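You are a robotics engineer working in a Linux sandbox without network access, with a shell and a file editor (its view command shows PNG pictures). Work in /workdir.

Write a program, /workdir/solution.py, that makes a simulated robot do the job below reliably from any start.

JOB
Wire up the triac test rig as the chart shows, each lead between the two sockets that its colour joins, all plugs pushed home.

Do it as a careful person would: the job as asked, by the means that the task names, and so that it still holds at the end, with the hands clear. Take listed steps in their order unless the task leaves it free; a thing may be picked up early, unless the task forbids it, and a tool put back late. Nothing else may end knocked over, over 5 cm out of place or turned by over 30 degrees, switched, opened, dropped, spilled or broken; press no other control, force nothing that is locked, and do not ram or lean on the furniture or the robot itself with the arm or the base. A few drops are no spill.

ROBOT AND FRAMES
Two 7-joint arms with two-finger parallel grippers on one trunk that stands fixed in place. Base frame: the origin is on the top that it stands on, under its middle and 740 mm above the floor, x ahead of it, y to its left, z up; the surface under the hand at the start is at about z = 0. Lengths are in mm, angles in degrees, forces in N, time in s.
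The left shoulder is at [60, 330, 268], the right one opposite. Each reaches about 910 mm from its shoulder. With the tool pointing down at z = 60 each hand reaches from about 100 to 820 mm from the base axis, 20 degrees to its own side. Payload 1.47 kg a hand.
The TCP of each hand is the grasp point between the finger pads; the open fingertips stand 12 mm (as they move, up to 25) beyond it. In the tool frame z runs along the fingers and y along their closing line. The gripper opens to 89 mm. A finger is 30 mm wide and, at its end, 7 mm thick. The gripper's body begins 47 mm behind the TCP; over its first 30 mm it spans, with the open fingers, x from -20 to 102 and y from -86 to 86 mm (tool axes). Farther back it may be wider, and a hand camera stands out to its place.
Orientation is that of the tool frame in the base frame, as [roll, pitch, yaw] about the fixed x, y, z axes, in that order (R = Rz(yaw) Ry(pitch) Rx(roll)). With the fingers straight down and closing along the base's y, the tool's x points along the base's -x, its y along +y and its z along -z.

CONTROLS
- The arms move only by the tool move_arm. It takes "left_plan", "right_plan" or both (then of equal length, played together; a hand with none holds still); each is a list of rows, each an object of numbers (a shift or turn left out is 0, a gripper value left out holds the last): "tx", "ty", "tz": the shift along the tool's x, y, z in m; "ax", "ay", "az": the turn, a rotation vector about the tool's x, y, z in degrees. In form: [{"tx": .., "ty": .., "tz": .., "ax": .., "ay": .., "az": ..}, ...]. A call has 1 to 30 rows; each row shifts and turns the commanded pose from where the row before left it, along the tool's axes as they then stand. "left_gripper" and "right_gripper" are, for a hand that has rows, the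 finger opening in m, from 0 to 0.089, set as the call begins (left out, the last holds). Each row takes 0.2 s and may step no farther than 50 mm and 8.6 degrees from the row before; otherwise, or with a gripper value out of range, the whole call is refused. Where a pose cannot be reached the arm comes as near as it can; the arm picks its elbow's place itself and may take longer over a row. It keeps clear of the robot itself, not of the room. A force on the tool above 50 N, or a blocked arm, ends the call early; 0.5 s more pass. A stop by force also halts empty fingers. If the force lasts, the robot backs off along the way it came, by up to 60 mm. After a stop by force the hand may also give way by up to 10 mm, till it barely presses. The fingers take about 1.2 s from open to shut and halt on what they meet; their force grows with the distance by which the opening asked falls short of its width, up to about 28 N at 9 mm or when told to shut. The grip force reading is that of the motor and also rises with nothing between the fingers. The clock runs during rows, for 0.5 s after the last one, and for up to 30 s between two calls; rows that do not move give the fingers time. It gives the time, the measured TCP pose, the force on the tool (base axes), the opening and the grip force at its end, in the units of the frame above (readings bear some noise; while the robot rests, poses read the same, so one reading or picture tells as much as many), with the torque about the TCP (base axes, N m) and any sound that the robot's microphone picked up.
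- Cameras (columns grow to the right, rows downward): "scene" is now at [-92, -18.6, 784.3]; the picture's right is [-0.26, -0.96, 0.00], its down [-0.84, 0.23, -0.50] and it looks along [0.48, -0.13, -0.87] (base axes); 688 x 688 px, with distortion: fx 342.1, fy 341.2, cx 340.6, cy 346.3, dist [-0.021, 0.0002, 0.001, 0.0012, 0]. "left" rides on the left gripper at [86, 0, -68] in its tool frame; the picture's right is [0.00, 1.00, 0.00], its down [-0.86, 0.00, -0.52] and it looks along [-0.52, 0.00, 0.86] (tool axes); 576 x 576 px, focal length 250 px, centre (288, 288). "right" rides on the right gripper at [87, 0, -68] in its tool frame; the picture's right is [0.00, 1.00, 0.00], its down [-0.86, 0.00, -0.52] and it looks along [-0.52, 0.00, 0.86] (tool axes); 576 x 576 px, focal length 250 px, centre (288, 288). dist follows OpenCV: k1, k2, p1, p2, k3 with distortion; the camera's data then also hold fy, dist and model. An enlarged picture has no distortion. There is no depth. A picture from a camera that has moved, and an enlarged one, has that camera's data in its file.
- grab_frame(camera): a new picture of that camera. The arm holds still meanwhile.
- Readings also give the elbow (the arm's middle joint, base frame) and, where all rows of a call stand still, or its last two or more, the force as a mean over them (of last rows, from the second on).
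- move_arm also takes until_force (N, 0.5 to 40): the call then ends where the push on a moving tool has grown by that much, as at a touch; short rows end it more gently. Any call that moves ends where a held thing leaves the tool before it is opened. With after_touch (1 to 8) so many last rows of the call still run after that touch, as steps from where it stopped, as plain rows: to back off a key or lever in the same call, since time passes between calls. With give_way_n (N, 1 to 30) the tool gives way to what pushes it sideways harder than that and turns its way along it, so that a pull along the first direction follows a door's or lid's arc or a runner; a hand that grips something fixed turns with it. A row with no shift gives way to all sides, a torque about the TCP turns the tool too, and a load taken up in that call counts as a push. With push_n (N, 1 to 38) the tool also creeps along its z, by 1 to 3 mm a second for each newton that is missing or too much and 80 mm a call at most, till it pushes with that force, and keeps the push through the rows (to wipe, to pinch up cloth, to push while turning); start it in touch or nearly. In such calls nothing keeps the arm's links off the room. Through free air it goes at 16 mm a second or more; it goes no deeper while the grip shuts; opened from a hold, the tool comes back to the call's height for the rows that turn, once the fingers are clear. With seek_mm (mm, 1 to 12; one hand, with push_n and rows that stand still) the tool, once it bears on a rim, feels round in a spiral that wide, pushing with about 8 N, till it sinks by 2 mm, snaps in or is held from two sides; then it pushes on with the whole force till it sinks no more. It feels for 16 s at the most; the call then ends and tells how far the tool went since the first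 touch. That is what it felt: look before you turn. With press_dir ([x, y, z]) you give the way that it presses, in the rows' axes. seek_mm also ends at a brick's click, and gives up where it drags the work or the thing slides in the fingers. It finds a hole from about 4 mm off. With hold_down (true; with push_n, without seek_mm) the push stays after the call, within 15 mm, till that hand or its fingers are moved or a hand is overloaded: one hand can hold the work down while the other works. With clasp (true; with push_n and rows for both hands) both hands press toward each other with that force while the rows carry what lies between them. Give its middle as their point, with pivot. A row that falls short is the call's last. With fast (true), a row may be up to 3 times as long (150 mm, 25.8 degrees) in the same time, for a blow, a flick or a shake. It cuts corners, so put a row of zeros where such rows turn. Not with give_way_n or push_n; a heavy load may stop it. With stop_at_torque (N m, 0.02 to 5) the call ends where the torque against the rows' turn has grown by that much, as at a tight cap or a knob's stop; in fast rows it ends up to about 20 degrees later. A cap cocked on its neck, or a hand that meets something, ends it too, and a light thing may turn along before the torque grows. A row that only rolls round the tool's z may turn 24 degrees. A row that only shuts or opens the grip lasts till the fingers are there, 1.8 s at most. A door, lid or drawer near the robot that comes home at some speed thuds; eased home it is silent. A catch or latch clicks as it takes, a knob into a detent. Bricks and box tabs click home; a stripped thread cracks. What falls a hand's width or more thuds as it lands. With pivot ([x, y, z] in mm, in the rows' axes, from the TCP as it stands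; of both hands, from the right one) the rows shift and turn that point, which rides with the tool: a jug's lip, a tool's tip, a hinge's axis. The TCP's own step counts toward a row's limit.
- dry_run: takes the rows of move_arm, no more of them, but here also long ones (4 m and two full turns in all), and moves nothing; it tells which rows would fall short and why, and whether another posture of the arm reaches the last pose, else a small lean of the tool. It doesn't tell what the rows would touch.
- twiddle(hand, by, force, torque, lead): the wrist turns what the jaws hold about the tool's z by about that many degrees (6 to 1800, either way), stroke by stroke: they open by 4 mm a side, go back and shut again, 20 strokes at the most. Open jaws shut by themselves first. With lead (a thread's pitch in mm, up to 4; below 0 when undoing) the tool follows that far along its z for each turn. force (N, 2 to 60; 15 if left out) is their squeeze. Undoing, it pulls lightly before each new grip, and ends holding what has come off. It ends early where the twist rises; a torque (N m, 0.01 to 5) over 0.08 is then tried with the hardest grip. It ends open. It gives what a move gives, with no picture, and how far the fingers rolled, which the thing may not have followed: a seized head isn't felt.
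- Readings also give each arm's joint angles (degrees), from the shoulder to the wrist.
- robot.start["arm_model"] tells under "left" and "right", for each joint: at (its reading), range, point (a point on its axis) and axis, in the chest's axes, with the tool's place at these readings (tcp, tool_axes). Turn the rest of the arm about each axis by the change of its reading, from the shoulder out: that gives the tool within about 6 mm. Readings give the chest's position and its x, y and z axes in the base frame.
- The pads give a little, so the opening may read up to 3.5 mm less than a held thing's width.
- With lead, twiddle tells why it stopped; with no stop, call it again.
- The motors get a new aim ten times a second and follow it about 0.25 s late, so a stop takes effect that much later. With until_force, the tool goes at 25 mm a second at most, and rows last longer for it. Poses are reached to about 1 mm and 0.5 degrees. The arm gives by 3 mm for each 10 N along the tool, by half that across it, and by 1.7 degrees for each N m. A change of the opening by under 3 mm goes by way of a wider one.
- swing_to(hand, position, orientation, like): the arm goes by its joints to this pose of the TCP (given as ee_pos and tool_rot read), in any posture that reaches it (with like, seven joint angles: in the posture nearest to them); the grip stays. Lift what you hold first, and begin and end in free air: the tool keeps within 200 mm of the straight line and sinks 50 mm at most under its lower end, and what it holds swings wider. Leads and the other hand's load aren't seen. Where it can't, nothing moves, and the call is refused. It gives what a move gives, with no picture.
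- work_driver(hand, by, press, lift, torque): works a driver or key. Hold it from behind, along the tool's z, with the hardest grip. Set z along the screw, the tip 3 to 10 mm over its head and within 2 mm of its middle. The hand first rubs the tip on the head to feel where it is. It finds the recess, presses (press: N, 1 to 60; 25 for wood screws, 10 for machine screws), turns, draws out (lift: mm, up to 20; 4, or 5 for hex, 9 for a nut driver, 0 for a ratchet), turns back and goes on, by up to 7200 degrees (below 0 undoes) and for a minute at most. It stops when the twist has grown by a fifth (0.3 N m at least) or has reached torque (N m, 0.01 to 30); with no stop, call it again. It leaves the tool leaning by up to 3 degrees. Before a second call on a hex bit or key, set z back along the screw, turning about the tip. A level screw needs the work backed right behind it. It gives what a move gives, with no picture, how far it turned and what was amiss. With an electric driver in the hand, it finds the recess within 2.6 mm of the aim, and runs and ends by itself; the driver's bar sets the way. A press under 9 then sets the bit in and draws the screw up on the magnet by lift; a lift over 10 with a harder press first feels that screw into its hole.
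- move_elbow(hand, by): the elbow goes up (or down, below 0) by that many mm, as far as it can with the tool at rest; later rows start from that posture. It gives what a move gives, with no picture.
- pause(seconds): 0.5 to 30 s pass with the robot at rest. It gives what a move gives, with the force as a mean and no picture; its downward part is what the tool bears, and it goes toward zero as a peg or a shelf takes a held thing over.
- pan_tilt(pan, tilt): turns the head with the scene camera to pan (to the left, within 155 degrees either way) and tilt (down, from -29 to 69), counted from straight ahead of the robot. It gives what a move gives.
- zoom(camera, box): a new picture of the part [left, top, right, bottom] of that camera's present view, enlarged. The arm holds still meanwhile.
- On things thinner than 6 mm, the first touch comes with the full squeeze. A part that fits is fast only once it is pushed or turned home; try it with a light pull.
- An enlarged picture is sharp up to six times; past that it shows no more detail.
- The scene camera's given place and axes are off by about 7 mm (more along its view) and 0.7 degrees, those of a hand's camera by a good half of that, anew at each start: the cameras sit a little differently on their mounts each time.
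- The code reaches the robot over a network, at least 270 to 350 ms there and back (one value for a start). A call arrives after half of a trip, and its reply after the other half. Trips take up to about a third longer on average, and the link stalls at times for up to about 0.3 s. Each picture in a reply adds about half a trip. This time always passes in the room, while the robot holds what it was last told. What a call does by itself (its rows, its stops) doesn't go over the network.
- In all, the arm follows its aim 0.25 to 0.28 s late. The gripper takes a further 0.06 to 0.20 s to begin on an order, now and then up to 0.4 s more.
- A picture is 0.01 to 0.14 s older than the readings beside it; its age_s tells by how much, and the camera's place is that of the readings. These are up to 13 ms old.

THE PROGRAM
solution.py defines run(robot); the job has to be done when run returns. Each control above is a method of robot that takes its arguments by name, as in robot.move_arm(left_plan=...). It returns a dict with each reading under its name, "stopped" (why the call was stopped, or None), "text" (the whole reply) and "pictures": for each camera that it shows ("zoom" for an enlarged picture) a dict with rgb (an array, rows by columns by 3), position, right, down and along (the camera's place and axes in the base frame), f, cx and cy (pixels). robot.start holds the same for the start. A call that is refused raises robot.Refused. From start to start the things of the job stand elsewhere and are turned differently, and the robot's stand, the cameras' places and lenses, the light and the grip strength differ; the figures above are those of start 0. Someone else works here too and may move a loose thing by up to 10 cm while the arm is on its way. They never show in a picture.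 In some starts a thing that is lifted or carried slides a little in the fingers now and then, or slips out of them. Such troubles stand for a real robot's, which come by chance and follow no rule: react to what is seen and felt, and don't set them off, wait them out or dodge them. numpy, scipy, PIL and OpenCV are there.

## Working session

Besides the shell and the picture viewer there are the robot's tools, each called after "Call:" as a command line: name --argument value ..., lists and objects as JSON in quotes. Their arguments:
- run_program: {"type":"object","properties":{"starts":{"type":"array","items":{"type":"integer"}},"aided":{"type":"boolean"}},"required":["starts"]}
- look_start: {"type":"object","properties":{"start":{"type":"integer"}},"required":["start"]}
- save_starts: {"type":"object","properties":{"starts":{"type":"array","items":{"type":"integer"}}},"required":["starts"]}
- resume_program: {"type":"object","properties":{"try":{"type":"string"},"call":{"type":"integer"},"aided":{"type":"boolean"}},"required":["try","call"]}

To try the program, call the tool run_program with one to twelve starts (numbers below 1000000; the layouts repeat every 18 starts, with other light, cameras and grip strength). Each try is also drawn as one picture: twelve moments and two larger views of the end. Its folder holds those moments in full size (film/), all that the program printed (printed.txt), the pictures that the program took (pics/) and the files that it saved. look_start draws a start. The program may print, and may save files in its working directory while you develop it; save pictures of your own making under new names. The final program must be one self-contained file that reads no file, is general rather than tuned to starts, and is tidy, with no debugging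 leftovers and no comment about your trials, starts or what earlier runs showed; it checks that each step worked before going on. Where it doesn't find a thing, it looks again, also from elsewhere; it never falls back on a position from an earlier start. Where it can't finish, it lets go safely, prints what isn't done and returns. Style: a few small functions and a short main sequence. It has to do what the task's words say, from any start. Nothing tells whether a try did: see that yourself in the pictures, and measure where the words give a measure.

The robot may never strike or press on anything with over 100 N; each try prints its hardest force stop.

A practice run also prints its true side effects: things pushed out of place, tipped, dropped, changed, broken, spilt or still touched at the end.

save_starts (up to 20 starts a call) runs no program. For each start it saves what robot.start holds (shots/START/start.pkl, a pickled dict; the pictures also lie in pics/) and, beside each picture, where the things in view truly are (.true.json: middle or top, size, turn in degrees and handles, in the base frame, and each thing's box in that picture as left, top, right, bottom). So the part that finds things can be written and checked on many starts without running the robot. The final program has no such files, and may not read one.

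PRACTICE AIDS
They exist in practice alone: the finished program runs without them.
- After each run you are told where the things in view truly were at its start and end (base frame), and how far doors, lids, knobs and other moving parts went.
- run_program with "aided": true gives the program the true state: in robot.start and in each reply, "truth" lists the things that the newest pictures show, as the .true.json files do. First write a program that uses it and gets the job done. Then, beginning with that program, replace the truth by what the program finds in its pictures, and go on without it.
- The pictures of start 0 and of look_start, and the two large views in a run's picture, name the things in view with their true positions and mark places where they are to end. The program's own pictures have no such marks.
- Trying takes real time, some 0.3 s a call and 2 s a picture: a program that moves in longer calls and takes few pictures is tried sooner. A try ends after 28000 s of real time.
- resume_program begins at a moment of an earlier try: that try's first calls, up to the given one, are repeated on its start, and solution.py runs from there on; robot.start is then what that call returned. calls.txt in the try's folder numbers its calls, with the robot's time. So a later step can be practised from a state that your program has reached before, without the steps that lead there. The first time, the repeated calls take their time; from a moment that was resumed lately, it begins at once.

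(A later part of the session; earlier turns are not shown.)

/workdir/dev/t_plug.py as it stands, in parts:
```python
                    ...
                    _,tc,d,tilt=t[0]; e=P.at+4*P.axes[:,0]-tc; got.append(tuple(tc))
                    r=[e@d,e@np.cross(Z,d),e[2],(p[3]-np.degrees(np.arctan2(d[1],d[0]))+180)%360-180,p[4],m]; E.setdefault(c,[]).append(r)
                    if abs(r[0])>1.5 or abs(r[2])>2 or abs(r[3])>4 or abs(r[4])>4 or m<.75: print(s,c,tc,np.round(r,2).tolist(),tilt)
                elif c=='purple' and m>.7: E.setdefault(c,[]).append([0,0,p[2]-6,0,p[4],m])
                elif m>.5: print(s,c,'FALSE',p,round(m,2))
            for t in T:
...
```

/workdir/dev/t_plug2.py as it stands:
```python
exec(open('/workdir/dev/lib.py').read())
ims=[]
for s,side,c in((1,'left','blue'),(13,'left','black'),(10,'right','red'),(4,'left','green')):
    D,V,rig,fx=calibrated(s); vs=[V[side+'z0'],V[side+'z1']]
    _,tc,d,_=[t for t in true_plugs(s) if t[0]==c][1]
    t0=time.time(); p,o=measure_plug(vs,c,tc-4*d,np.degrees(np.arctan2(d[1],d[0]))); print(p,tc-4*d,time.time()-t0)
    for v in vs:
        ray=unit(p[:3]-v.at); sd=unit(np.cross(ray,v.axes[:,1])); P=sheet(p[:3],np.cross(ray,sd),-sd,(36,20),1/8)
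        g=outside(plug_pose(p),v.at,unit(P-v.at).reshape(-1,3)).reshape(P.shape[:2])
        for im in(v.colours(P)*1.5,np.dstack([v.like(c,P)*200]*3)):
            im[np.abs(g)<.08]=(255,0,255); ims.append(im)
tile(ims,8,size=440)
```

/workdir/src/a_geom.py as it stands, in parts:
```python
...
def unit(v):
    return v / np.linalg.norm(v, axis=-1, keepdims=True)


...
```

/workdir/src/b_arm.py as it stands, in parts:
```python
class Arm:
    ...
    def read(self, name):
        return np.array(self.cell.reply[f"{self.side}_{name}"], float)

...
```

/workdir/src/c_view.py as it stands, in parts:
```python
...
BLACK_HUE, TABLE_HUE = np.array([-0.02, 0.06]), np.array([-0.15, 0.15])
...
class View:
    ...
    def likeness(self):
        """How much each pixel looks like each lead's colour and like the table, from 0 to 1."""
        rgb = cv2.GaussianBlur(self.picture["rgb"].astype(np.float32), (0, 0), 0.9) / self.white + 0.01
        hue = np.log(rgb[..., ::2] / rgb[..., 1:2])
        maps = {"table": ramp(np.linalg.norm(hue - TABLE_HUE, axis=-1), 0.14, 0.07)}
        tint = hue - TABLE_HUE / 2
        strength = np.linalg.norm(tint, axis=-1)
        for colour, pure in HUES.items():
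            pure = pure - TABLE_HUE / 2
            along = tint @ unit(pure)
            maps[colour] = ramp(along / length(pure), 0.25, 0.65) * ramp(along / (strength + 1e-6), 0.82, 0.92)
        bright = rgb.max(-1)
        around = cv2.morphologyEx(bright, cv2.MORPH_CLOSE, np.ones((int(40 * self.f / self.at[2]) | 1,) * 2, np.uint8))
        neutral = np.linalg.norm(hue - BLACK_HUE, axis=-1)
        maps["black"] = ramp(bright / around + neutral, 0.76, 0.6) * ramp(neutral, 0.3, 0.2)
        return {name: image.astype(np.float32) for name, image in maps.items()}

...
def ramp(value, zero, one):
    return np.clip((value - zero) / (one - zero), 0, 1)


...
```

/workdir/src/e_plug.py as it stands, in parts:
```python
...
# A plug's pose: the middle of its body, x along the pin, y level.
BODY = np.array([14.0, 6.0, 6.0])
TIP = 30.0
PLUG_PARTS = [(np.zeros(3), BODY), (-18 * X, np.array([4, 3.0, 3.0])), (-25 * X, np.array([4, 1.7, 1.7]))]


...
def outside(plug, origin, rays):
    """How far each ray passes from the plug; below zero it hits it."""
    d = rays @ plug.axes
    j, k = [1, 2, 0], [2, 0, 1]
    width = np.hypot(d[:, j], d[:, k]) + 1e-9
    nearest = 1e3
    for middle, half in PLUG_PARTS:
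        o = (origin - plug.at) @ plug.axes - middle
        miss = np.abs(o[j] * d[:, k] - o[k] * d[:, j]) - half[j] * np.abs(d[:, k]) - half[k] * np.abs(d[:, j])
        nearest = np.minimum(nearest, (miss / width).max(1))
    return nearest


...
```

View /tmp/a.png

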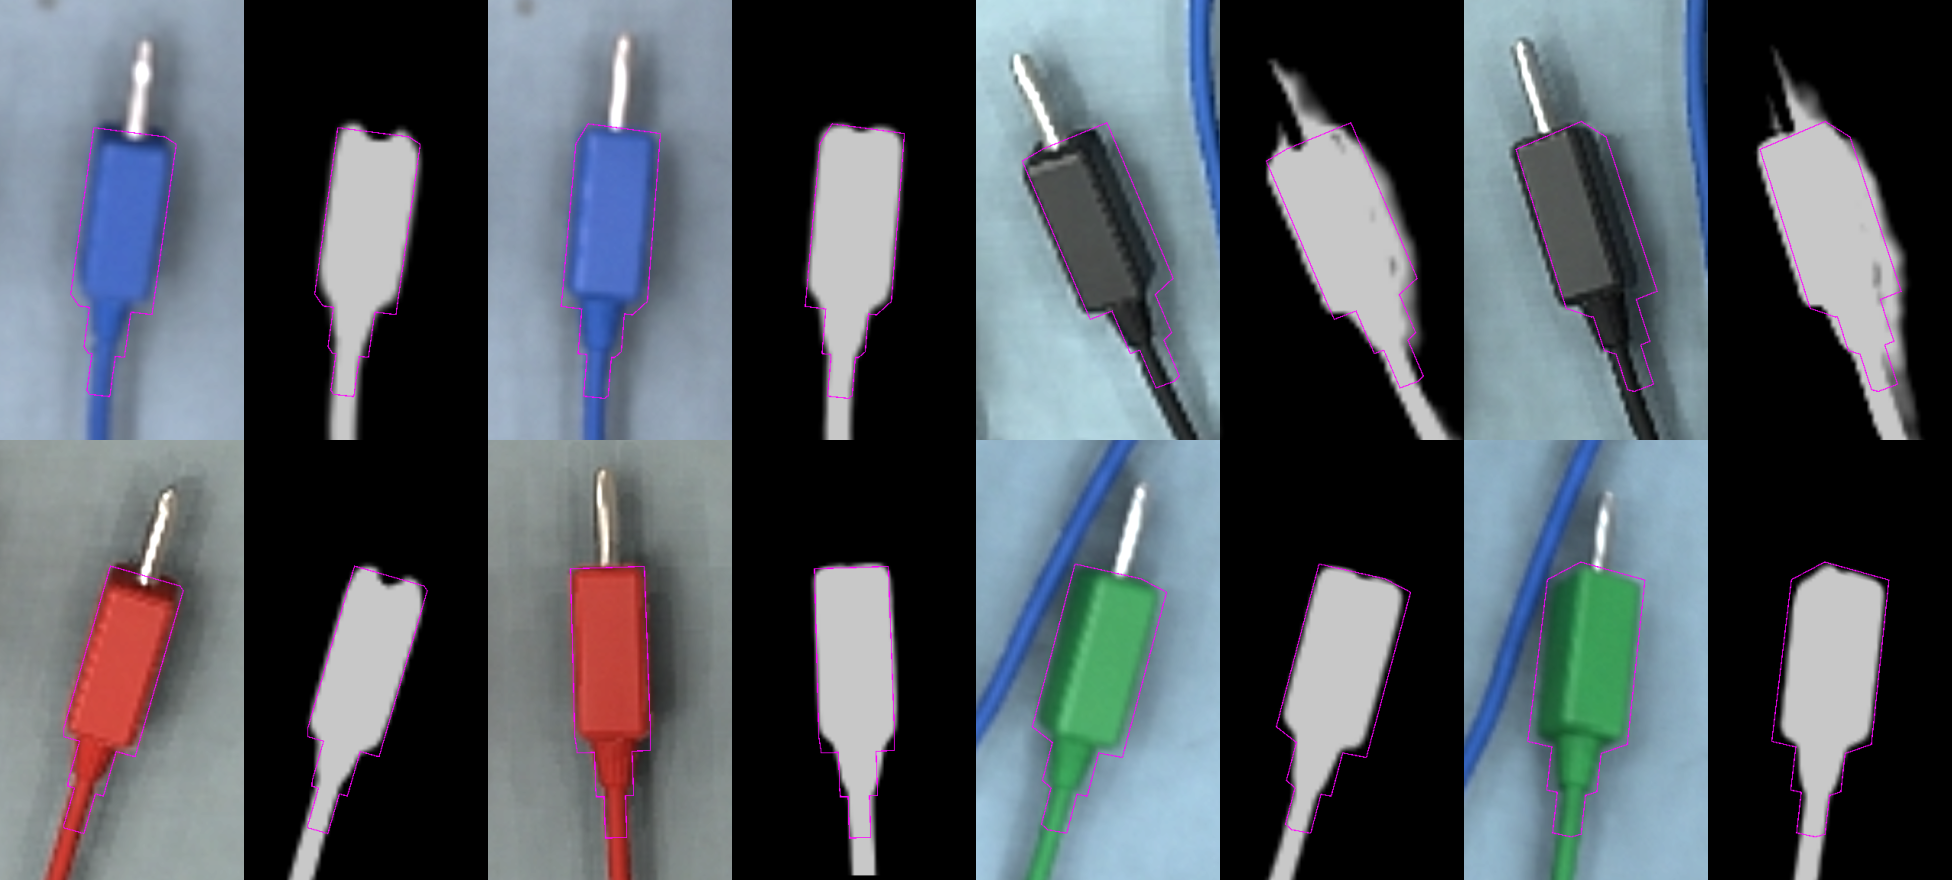

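```bash
cd /workdir; python - <<'E'
s=open('/workdir/src/e_plug.py').read()
s=s.replace('''BODY = np.array([14.0, 6.0, 6.0])
TIP = 30.0
PLUG_PARTS = [(np.zeros(3), BODY), (-18 * X, np.array([4, 3.0, 3.0])), (-25 * X, np.array([4, 1.7, 1.7]))]
''','''SHOULDER_X, TIP_X = 14.0, 30.0
# Body, relief and the start of the cable as rounded boxes: middle, half sizes, rounding.
PLUG_PARTS = [(0.3 * X, np.array([11.5, 4, 4]), 2.0), (-14 * X, 1.5 * X, 3.1), (-19 * X, 2 * X, 2.3), (-24 * X, 3 * X, 1.7)]
''')
s=s.replace("for middle, half in PLUG_PARTS:","for middle, half, rounding in PLUG_PARTS:").replace("(miss / width).max(1))","np.linalg.norm(np.maximum(miss / width, 0), axis=1) * 0 + (miss / width).max(1) - rounding)")
s=s.replace("np.linalg.norm(np.maximum(miss / width, 0), axis=1) * 0 + ","")
open('/workdir/src/e_plug.py','w').write(s)
s=open('/workdir/src/c_view.py').read()
s=s.replace('''        neutral = np.linalg.norm(hue - BLACK_HUE, axis=-1)
        maps["black"] = ramp(bright / around + neutral, 0.76, 0.6) * ramp(neutral, 0.3, 0.2)
''','''        bluish = np.maximum((hue - BLACK_HUE) @ unit(TABLE_HUE - BLACK_HUE), 0)
        maps["black"] = ramp(bright / around + 1.6 * bluish, 0.7, 0.52) * ramp(strength, 0.33, 0.23)
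''')
open('/workdir/src/c_view.py','w').write(s)
E
python dev/t_plug2.py
sed -i 's/if abs(r\[0\])>1.5.*print/if abs(r[3])>8 or m<.75: print/; s/elif m>.5: print/elif m>.72: print/; s/,(.black.,.blue.,.green.,.yellow.))/,("black","blue","green"))/; s/(.red.,.yellow.,.purple.,.black.)/("red","yellow","purple")/; s/r=\[e@d/pf=o.fit([p[0],p[1],6,p[3],0,p[5]],[0,1,3,5]); ef=plug_pose(pf).at+4*P.axes[:,0]-tc; r=[e@d/; s/p\[4\],m\]; E/p[4],m,p[5],ef@d,np.sum(o.misses(pf)**2)-np.sum(o.misses(p)**2)]; E/' dev/t_plug.py; time python dev/t_plug.py "range(1,18,2)"
```

```text
[ 365.6   78.2    5.9 -174.2   13.7    0.4] [366.   77.3   6. ] 0.649188756942749
[366.  202.8   3.5 161.8   5.5   0. ] [365.8 201.8   6. ] 0.44334983825683594
[ 359.6 -303.2    6.5 -161.7    8.4    0.3] [ 358.8 -303.8    6. ] 0.4239022731781006
[ 258.4  -25.5    5.1 -177.5   -2.     0.1] [257.  -24.8   6. ] 0.49799013137817383
3 green [164.   9.   6.] [-12.94, 0.04, -0.61, 179.33, 2.83, 0.79, -0.06, -10.98, -25.62] 90
black 18 [-0.07 -0.05 -1.59  0.23  0.23  0.94  0.06 -0.21  5.21] [0.75 0.61 0.74 1.03 4.25 0.02 0.12 0.73 2.2 ]
blue 14 [-0.57  0.01 -0.84  0.24  1.53  0.96  0.37 -0.73  4.65] [0.69 0.73 0.59 0.71 5.61 0.01 0.05 0.74 4.15]
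green 15 [-1.34  0.27 -1.05 12.18 -0.86  0.95  0.19 -1.41  3.64] [ 3.29  0.44  0.67 44.69  2.7   0.04  0.08  2.77  9.95]
red 15 [ 0.09 -0.12  0.05  0.08  0.33  0.96  0.24  0.05  3.7 ] [0.66 0.48 0.71 0.55 4.41 0.01 0.1  0.63 5.53]
yellow 18 [-0.25  0.16 -0.15  0.13 -2.28  0.96  0.12 -0.34  2.7 ] [0.62 0.83 0.72 0.38 2.36 0.01 0.07 0.49 3.16]Traceback (most recent call last):
  File "/workdir/dev/t_plug.py", line 22, in <module>
    for c,e in E.items(): print(c,len(e),np.mean(e,0),np.std(e,0))
                                         ~~~~~~~^^^^^
    return _methods._mean(a, axis=axis, dtype=dtype,
           ~~~~~~~~~~~~~~^^^^^^^^^^^^^^^^^^^^^^^^^^^
                          out=out, **kwargs)
                          ^^^^^^^^^^^^^^^^^^
    arr = asanyarray(a)
ValueError: setting an array element with a sequence. The requested array has an inhomogeneous shape after 1 dimensions. The detected shape was (14,) + inhomogeneous part.

real	1m26.644s
user	2m0.723s
sys	0m0.527s
```

View /tmp/a.png

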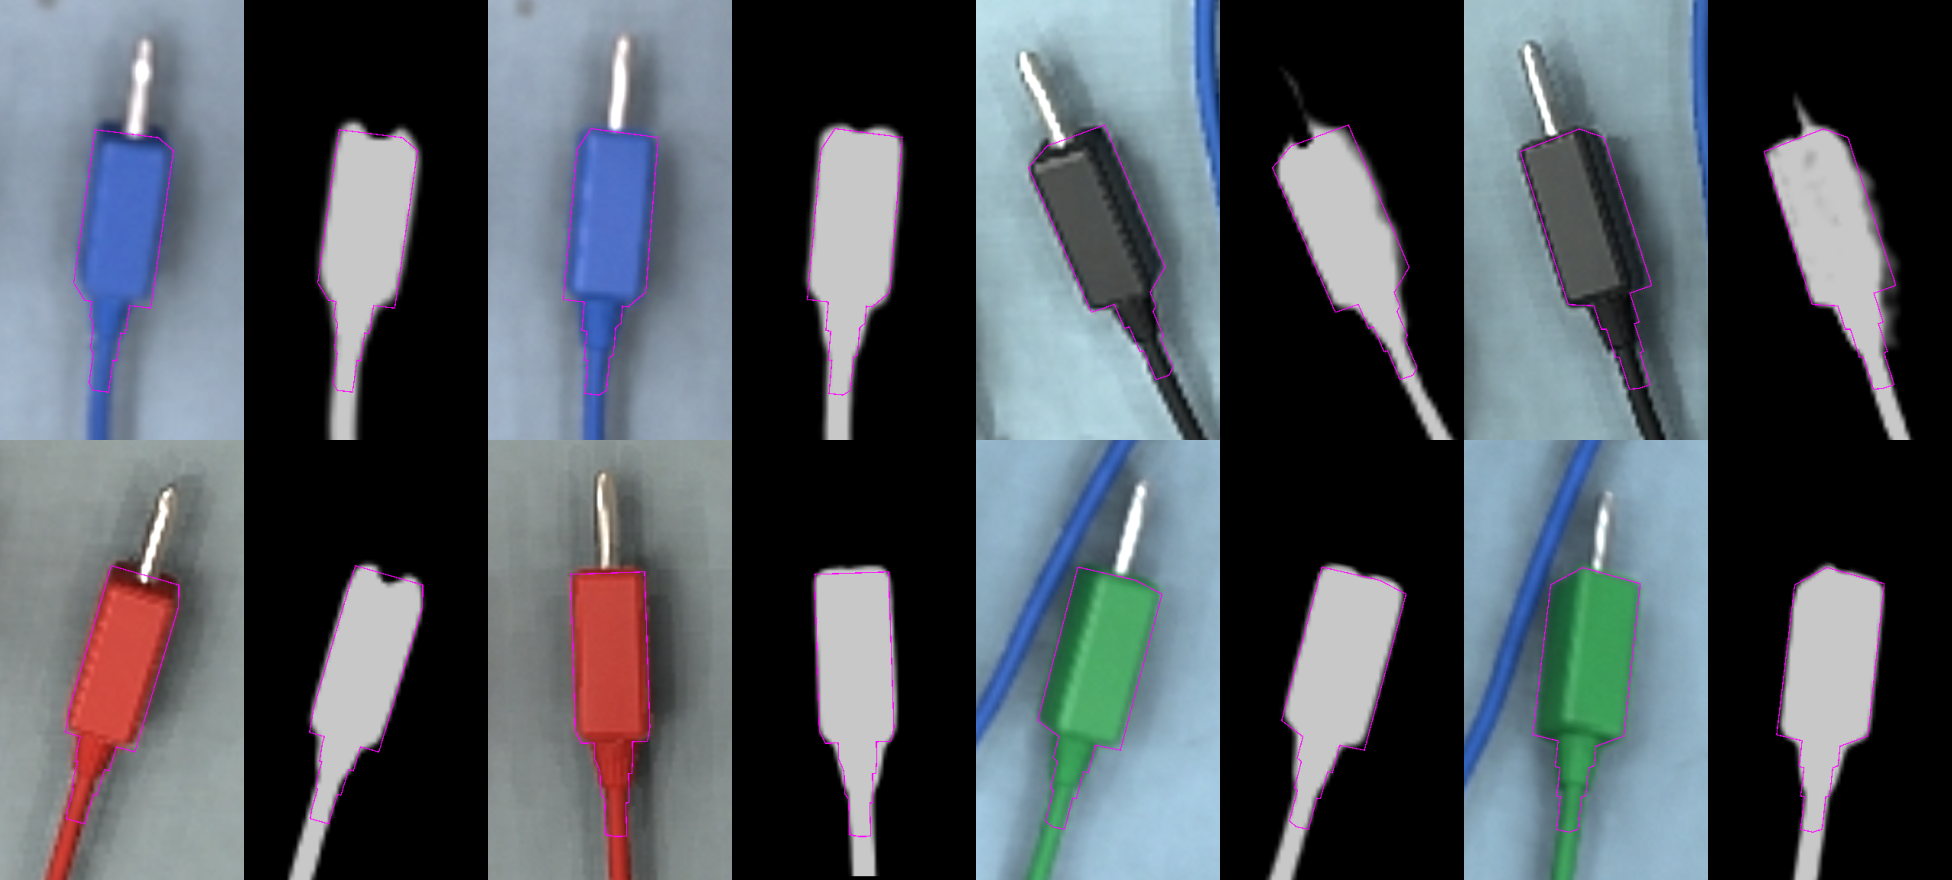

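```bash
cd /workdir && ls -la . src dev runs | head -120 && cat src/a_geom.py src/b_arm.py
```

```text
.:
total 60
drwxr-xr-x  8 agent agent  4096 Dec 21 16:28 .
drwxr-xr-x 22 root  root   4096 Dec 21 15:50 ..
drwxr-xr-x  2 agent agent  4096 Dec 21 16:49 dev
drwxr-xr-x  2 agent agent  4096 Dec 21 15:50 pics
drwxr-xr-x 32 agent agent  4096 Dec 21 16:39 runs
drwxr-xr-x 20 agent agent  4096 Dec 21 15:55 shots
-rw-r--r--  1 agent agent 22626 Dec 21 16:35 solution.py
drwxr-xr-x  2 agent agent  4096 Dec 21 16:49 src
drwxr-xr-x  3 agent agent  4096 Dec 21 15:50 start0

dev:
total 112
drwxr-xr-x 2 agent agent 4096 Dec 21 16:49 .
drwxr-xr-x 8 agent agent 4096 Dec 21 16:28 ..
-rw-r--r-- 1 agent agent 3761 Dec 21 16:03 base.py
-rw-r--r-- 1 agent agent  608 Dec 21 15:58 e1.py
-rw-r--r-- 1 agent agent 1337 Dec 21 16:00 e2.py
-rw-r--r-- 1 agent agent 1062 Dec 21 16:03 e3.py
-rw-r--r-- 1 agent agent 1253 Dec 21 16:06 e4.py
-rw-r--r-- 1 agent agent  701 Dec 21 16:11 e5.py
-rw-r--r-- 1 agent agent 1174 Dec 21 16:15 e6.py
-rw-r--r-- 1 agent agent  664 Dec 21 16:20 e7.py
-rw-r--r-- 1 agent agent  763 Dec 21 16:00 kin.py
-rw-r--r-- 1 agent agent 1565 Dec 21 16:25 layouts.py
-rw-r--r-- 1 agent agent 2259 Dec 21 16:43 lib.py
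-rw-r--r-- 1 agent agent  609 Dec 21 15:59 mont.py
-rw-r--r-- 1 agent agent 2666 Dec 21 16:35 survey.py
-rw-r--r-- 1 agent agent  885 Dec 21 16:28 t_balls.py
-rw-r--r-- 1 agent agent  816 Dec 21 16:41 t_cal.py
-rw-r--r-- 1 agent agent  762 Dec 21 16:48 t_cal2.py
-rw-r--r-- 1 agent agent  976 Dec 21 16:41 t_chart.py
-rw-r--r-- 1 agent agent 1517 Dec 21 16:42 t_col.py
-rw-r--r-- 1 agent agent  546 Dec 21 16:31 t_grid.py
-rw-r--r-- 1 agent agent  530 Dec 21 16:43 t_like.py
-rw-r--r-- 1 agent agent 1558 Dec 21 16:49 t_plug.py
-rw-r--r-- 1 agent agent  736 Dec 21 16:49 t_plug2.py
-rw-r--r-- 1 agent agent 1227 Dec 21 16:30 t_rest.py
-rw-r--r-- 1 agent agent  895 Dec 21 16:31 t_rest2.py
-rw-r--r-- 1 agent agent  344 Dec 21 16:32 t_wall.py
-rw-r--r-- 1 agent agent 1653 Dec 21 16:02 vis.py

runs:
total 128
drwxr-xr-x 32 agent agent 4096 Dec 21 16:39 .
drwxr-xr-x  8 agent agent 4096 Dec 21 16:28 ..
drwxr-xr-x  3 agent agent 4096 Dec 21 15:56 002_start1
drwxr-xr-x  4 agent agent 4096 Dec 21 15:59 003_start0
drwxr-xr-x  4 agent agent 4096 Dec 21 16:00 004_start1
drwxr-xr-x  4 agent agent 4096 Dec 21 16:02 005_start1
drwxr-xr-x  4 agent agent 4096 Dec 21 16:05 006_start0
drwxr-xr-x  4 agent agent 4096 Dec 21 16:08 007_start0
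drwxr-xr-x  4 agent agent 4096 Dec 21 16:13 008_start0
drwxr-xr-x  4 agent agent 4096 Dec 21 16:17 009_start0
drwxr-xr-x  4 agent agent 4096 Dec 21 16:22 010_start1
drwxr-xr-x  4 agent agent 4096 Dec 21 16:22 010_start19
drwxr-xr-x  4 agent agent 4096 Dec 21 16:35 011_start1
drwxr-xr-x  4 agent agent 4096 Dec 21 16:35 011_start2
drwxr-xr-x  4 agent agent 4096 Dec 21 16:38 012_start0
drwxr-xr-x  4 agent agent 4096 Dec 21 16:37 012_start1
drwxr-xr-x  4 agent agent 4096 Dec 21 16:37 012_start2
drwxr-xr-x  4 agent agent 4096 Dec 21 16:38 012_start3
drwxr-xr-x  4 agent agent 4096 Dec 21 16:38 012_start4
drwxr-xr-x  4 agent agent 4096 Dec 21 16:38 012_start5
drwxr-xr-x  4 agent agent 4096 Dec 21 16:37 012_start6
drwxr-xr-x  4 agent agent 4096 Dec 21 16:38 012_start7
drwxr-xr-x  4 agent agent 4096 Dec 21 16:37 012_start8
drwxr-xr-x  4 agent agent 4096 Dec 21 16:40 013_start10
drwxr-xr-x  4 agent agent 4096 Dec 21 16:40 013_start11
drwxr-xr-x  4 agent agent 4096 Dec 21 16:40 013_start12
drwxr-xr-x  4 agent agent 4096 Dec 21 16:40 013_start13
drwxr-xr-x  4 agent agent 4096 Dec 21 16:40 013_start14
drwxr-xr-x  4 agent agent 4096 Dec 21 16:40 013_start15
drwxr-xr-x  4 agent agent 4096 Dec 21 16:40 013_start16
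drwxr-xr-x  4 agent agent 4096 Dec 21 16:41 013_start17
drwxr-xr-x  4 agent agent 4096 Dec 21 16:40 013_start9

src:
total 44
drwxr-xr-x 2 agent agent 4096 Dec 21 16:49 .
drwxr-xr-x 8 agent agent 4096 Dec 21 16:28 ..
-rw-r--r-- 1 agent agent 4529 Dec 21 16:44 a_geom.py
-rw-r--r-- 1 agent agent 7728 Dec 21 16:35 b_arm.py
-rw-r--r-- 1 agent agent 5378 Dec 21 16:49 c_view.py
-rw-r--r-- 1 agent agent 4055 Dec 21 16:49 d_cell.py
-rw-r--r-- 1 agent agent 5118 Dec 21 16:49 e_plug.py
"""Wire up the triac test rig as its chart shows. Lengths in mm, angles in degrees, forces in N."""
from collections import namedtuple
from functools import cached_property
from itertools import product

import cv2
import numpy as np
from scipy import ndimage
from scipy.optimize import least_squares, linear_sum_assignment
from scipy.spatial.transform import Rotation
from scipy.special import expit

X, Y, Z = np.eye(3)
DOWN = np.diag([-1.0, 1.0, -1.0])

Pose = namedtuple("Pose", "at axes")
Box = namedtuple("Box", "at axes half")


class Setback(Exception):
    """A step did not work out; the caller makes things safe and tries again."""


# ---------------------------------------------------------------- geometry

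def unit(v):
    return v / np.linalg.norm(v, axis=-1, keepdims=True)


def length(v):
    return float(np.linalg.norm(v))


def spin(vector):
    """Rotation matrix of a rotation vector in radians."""
    return cv2.Rodrigues(np.asarray(vector, float))[0]


def turn(axis, degrees):
    return spin(axis * np.radians(degrees))


def twist(axes):
    """Rotation vector, in radians, of a rotation matrix."""
    return cv2.Rodrigues(axes)[0].ravel()


def shifted(pose, by):
    return Pose(pose.at + by, pose.axes)


def between(start, way, step=40.0, swing=8.0):
    """Poses along straight lines from start through way, at most step mm and swing degrees apart."""
    poses = []
    for goal in way:
        shift, roll = goal.at - start.at, twist(start.axes.T @ goal.axes)
        n = int(max(length(shift) / step, np.degrees(length(roll)) / swing)) + 1
        poses += [Pose(start.at + shift * k / n, start.axes @ spin(roll * k / n)) for k in range(1, n + 1)]
        start = goal
    return poses


def gaps(points, boxes):
    """Signed distance of each point to the nearest box."""
    nearest = np.full(points.shape[:-1], 1e4)
    for box in boxes:
        d = np.abs((points - box.at) @ box.axes) - box.half
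        nearest = np.minimum(nearest, np.linalg.norm(np.maximum(d, 0), axis=-1) + np.minimum(d.max(-1), 0))
    return nearest


# ---------------------------------------------------------------- the robot's body

# The right arm with all joints at zero, from its shoulder; the left arm is its mirror image.
SHOULDER = np.array([60.0, -330.0, 268.0])
JOINTS = np.array([[0, 0, 0], [0, 0, 0], [0, 0, 293], [52.5, 0, 293], [-25, 0, 635.5], [-25, 0, 635.5],
                   [-101, 0, 732.5]])
TCP = Pose(np.array([-101, 0, 882.3]), np.diag([-1.0, -1.0, 1.0]))
LOW = np.array([-172, -110, -172, 5, -172, -90, -172])
HIGH = np.array([172, 112, 172, 172, 172, 170, 172])
# Balls that cover the arm: link, x, y, z, radius.
ARM_BALLS = np.array([
    [0, 0, 0, -10, 66], [1, 0, 52, 0, 60], [1, 0, 50, 70, 58], [1, 0, 15, 140, 56], [2, 5, 0, 215, 56],
    [2, 52, -20, 293, 58], [3, 52, 15, 293, 56], [3, 52, -78, 293, 62], [3, 25, -75, 350, 54], [3, -20, -55, 395, 52], [3, -25, 10, 395, 54],
    [3, -25, -5, 465, 48], [4, -25, -8, 530, 48], [4, -25, -40, 585, 48], [4, -25, -45, 635, 47],
    [5, -25, 10, 635, 48], [5, -95, 0, 625, 50], [5, -101, 0, 680, 48], [6, -101, 0, 735, 44]], float)
FOREARM = 12


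def hand_balls(opening):
    """Balls that cover the hand, in tool axes: x, y, z, radius."""
    balls = [(90, 0, -82, 25), (60, 0, -105, 14), (-43, 0, -92, 18), (-43, 0, -110, 18)]
    balls += [(5, y, z, 28) for y in (-27, 0, 27) for z in (-73, -105)]
    balls += [(x, y, -56, 11) for x in (-13, 23) for y in (-44, -22, 0, 22, 44)]
    for s in (-1, 1):
        y = opening / 2
        balls += [(x, s * (y + 3.5), z, 4) for x in (-11.5, 0, 11.5) for z in (22, 13)]
        balls += [(x, s * (y + 6), z, 7) for x in (-8.5, 8.5) for z in (4, -8)]
        balls += [(0, s * (y + dy), z, 15) for dy, z in ((10, -22), (25, -33), (38, -44))]
    return np.array(balls, float)


def apart(balls, others):
    """Least gap between two sets of balls, posture by posture."""
    d = np.linalg.norm(balls[:, :, None, :3] - others[:, None, :, :3], axis=-1)
    return (d - balls[:, :, None, 3] - others[:, None, :, 3]).min()


COLUMN = np.array([(60, -330, z, 62) for z in (20, 80, 140, 200)], float)
POLE = [Box(np.array([-70.0, 0, 430]), turn(Y, -10.5), np.array([22, 22, 360])),
        Box(np.array([0.0, 0, 65]), np.eye(3), np.array([52, 40, 70]))]
CAMERA = np.array([86.0, 0, -68])
CAMERA_AXES = np.array([[0, 1, 0], [-0.857, 0, -0.516], [-0.516, 0, 0.857]])
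OPEN = 26.0
REST = {"left": np.array([5.0, -25, 0, 100, 0, 105, -150]), "right": np.array([-45.0, -22, 32, 55, 12, 115, 150])}


class Arm:
    """One arm: its model, its readings and its moves."""

    def __init__(self, cell, side):
        self.cell, self.side = cell, side
        self.mirror = np.array([1, 1 if side == "right" else -1, 1])
        self.joint_axes = [Y if i % 2 else Z * self.mirror[1] for i in range(7)]
        self.camera_fix = np.zeros(6)

    def read(self, name):
        return np.array(self.cell.reply[f"{self.side}_{name}"], float)

    @property
    def pose(self):
        return Pose(self.read("ee_pos"), Rotation.from_euler("xyz", self.read("tool_rot"), True).as_matrix())

    @property
    def joints(self):
        return self.read("joint angles")

    def links(self, q):
        """Origin and axes of each link, and the tool's pose."""
        at, axes, frames = SHOULDER * self.mirror, np.eye(3), []
        for point, axis, angle in zip(JOINTS, self.joint_axes, q):
            turned = axes @ turn(axis, angle)
            at, axes = at + (axes - turned) @ point, turned
            frames.append(Pose(at, axes))
        return frames, Pose(at + axes @ TCP.at, axes @ TCP.axes)

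    def solve(self, q, goal, rounds=6):
        """The posture that takes the tool to goal with the least joint motion from q, or None."""
        for _ in range(rounds):
            frames, tool = self.links(q)
            miss = np.r_[(goal.at - tool.at) / 1000, twist(goal.axes @ tool.axes.T)]
            if length(miss) < 1e-3:
                return q
            axes = np.array([f.axes @ a for f, a in zip(frames, self.joint_axes)])
            levers = np.array([tool.at - f.at - f.axes @ p for f, p in zip(frames, JOINTS)]) / 1000
            jac = np.c_[np.cross(axes, levers), axes].T
            step = jac.T @ np.linalg.solve(jac @ jac.T + 1e-4 * np.eye(6), miss)
            q = q + np.degrees(step) * min(1.0, 0.5 / np.abs(step).max())
        return None

    def balls(self, q, opening):
        """The balls of arm and hand in a posture, in the base frame."""
        frames, tool = self.links(q)
        arm = [frames[int(b[0])].at + frames[int(b[0])].axes @ (b[1:4] * self.mirror) for b in ARM_BALLS]
        hand = hand_balls(opening)
        return np.c_[np.r_[arm, tool.at + hand[:, :3] @ tool.axes.T], np.r_[ARM_BALLS[:, 4], hand[:, 3]]]

    def room(self, postures, opening=OPEN):
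        """The least spare room of arm and hand in these postures; below zero they come too near something."""
        if any(q is None or (q < LOW).any() or (q > HIGH).any() for q in postures):
            return -1e3
        balls = np.array([self.balls(q, opening) for q in postures])
        other = self.cell.other(self)
        bodies = np.r_[other.balls(other.joints, OPEN), COLUMN * np.r_[other.mirror, 1]]
        own = np.concatenate([balls[:, :5], np.tile(COLUMN * np.r_[self.mirror, 1], (len(balls), 1, 1))], 1)
        spare = gaps(balls[..., :3], self.cell.obstacles()) - balls[..., 3]
        return min(spare[:, :len(ARM_BALLS)].min() - 8, apart(balls, bodies[None]) - 20,
                   apart(balls[:, FOREARM:], own) - 15, 25 if spare.min() > 0 else spare.min())

    def follow(self, q, way):
        """The postures that the arm will pass through from q along way; None where it falls short."""
        postures = []
        for goal in between(self.links(q)[1], way, 25, 10):
            q = self.solve(q, goal)
            postures.append(q)
            if q is None:
                break
        return postures

    def postures(self, goal):
        """Postures that reach goal with room to spare, the most comfortable first."""
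        reach = (goal.at - 250 * goal.axes[:, 2]) * self.mirror - SHOULDER
        found = []
        for swivel in (0, -25, 25, -50, 50, -75, 75):
            q = np.array([np.degrees(np.arctan2(reach[1], reach[0])) + swivel, length(reach[:2]) / 8 - 50,
                          -swivel, 105, 0, 70, 0])
            rest = self.links(q)[1].axes.T @ goal.axes
            q[6] = self.mirror[1] * np.degrees(np.arctan2(rest[1, 0] - rest[0, 1], rest[0, 0] + rest[1, 1]))
            q = self.solve(q, goal, 30)
            if q is not None:
                q = (q + 180) % 360 - 180
                room = self.room([q])
                if room > 0:
                    found.append((abs(q[2]) + abs(q[4]) / 2 + 3 * max(abs(q[6]) - 150, 0) - 4 * room, q))
        return [q for _, q in sorted(found, key=lambda item: item[0])]

    def can_swing(self, start, goal):
        return self.room(np.linspace(start, goal, 14)[1:]) > min(0, self.room([start]) - 1)

    def swing(self, postures):
        """Go by the joints to the first of the postures that can be reached, if need be by way of rest."""
        for vias, q in product(([], [REST[self.side]]), postures):
            stops = [self.joints] + vias + [q]
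            if all(self.can_swing(a, b) for a, b in zip(stops, stops[1:])) and all(map(self.swing_to, stops[1:])):
                return
        raise Setback(f"the {self.side} arm finds no way")

    def swing_to(self, q):
        if np.abs(q - self.joints).max() < 2:
            return True
        goal = self.links(q)[1]
        angles = Rotation.from_matrix(goal.axes).as_euler("xyz", True)
        try:
            self.cell.call("swing_to", hand=self.side, position=goal.at.tolist(), orientation=angles.tolist(),
                           like=np.asarray(q, float).tolist())
        except Setback:
            return False
        return True

    def rest(self):
        self.swing([REST[self.side]])

    def play(self, rows, **options):
        """Run rows; a stop that was not asked for is a setback."""
        for k in range(0, len(rows), 30):
            reply = self.cell.call("move_arm", **{f"{self.side}_plan": rows[k:k + 30]}, **options)
            if reply["stopped"]:
                break
        return reply

    def move(self, *way, step=40.0, **options):
        """Move the tool along straight lines, easing into the last pose."""
        here, rows = self.pose, []
        poses = between(here, way, step)
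        poses[-1:] = between(([here] + poses)[-2], poses[-1:], step / 2.5, 4)
        for pose in poses:
            row = np.r_[(pose.at - here.at) @ here.axes / 1000, np.degrees(twist(here.axes.T @ pose.axes))]
            rows.append(dict(zip(("tx", "ty", "tz", "ax", "ay", "az"), row.tolist())))
            here = pose
        return self.play(rows + [{}], **options)

    def grip(self, opening):
        self.play([{}], **{f"{self.side}_gripper": opening / 1000})

    def snap(self, spot=None, half=0.0):
        """A picture from the hand's camera, enlarged to half mm round a spot if one is given."""
        if spot is None:
            return View(self.cell.call("grab_frame", camera=self.side)["pictures"][self.side], self.camera_fix)
        at, axes = self.pose
        eye = dict(zip(("right", "down", "along"), CAMERA_AXES @ axes.T), position=at + axes @ CAMERA,
                   f=250.0, cx=288, cy=288)
        return View(self.cell.zoom(self.side, View(eye, self.camera_fix), 576, spot, half), self.camera_fix)

    def look_from(self, spot, distance, yaws=(0, 30, 60), leans=(0, 15, 30)):
        """Take the camera to a place from which it looks down at the spot."""
        for lean, yaw in product(leans, yaws):
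            try:
                return self.swing(self.postures(looking(spot, distance, yaw, lean)))
            except Setback:
                continue
        raise Setback(f"the {self.side} hand cannot look there")


def looking(spot, distance, yaw, lean):
    """The tool's pose that has the spot in the middle of the camera's free view."""
    axes = turn(Z, yaw) @ turn(Y, lean) @ DOWN
    return Pose(spot - axes @ (CAMERA + distance * np.array([-0.17, 0, 0.98])), axes)
```

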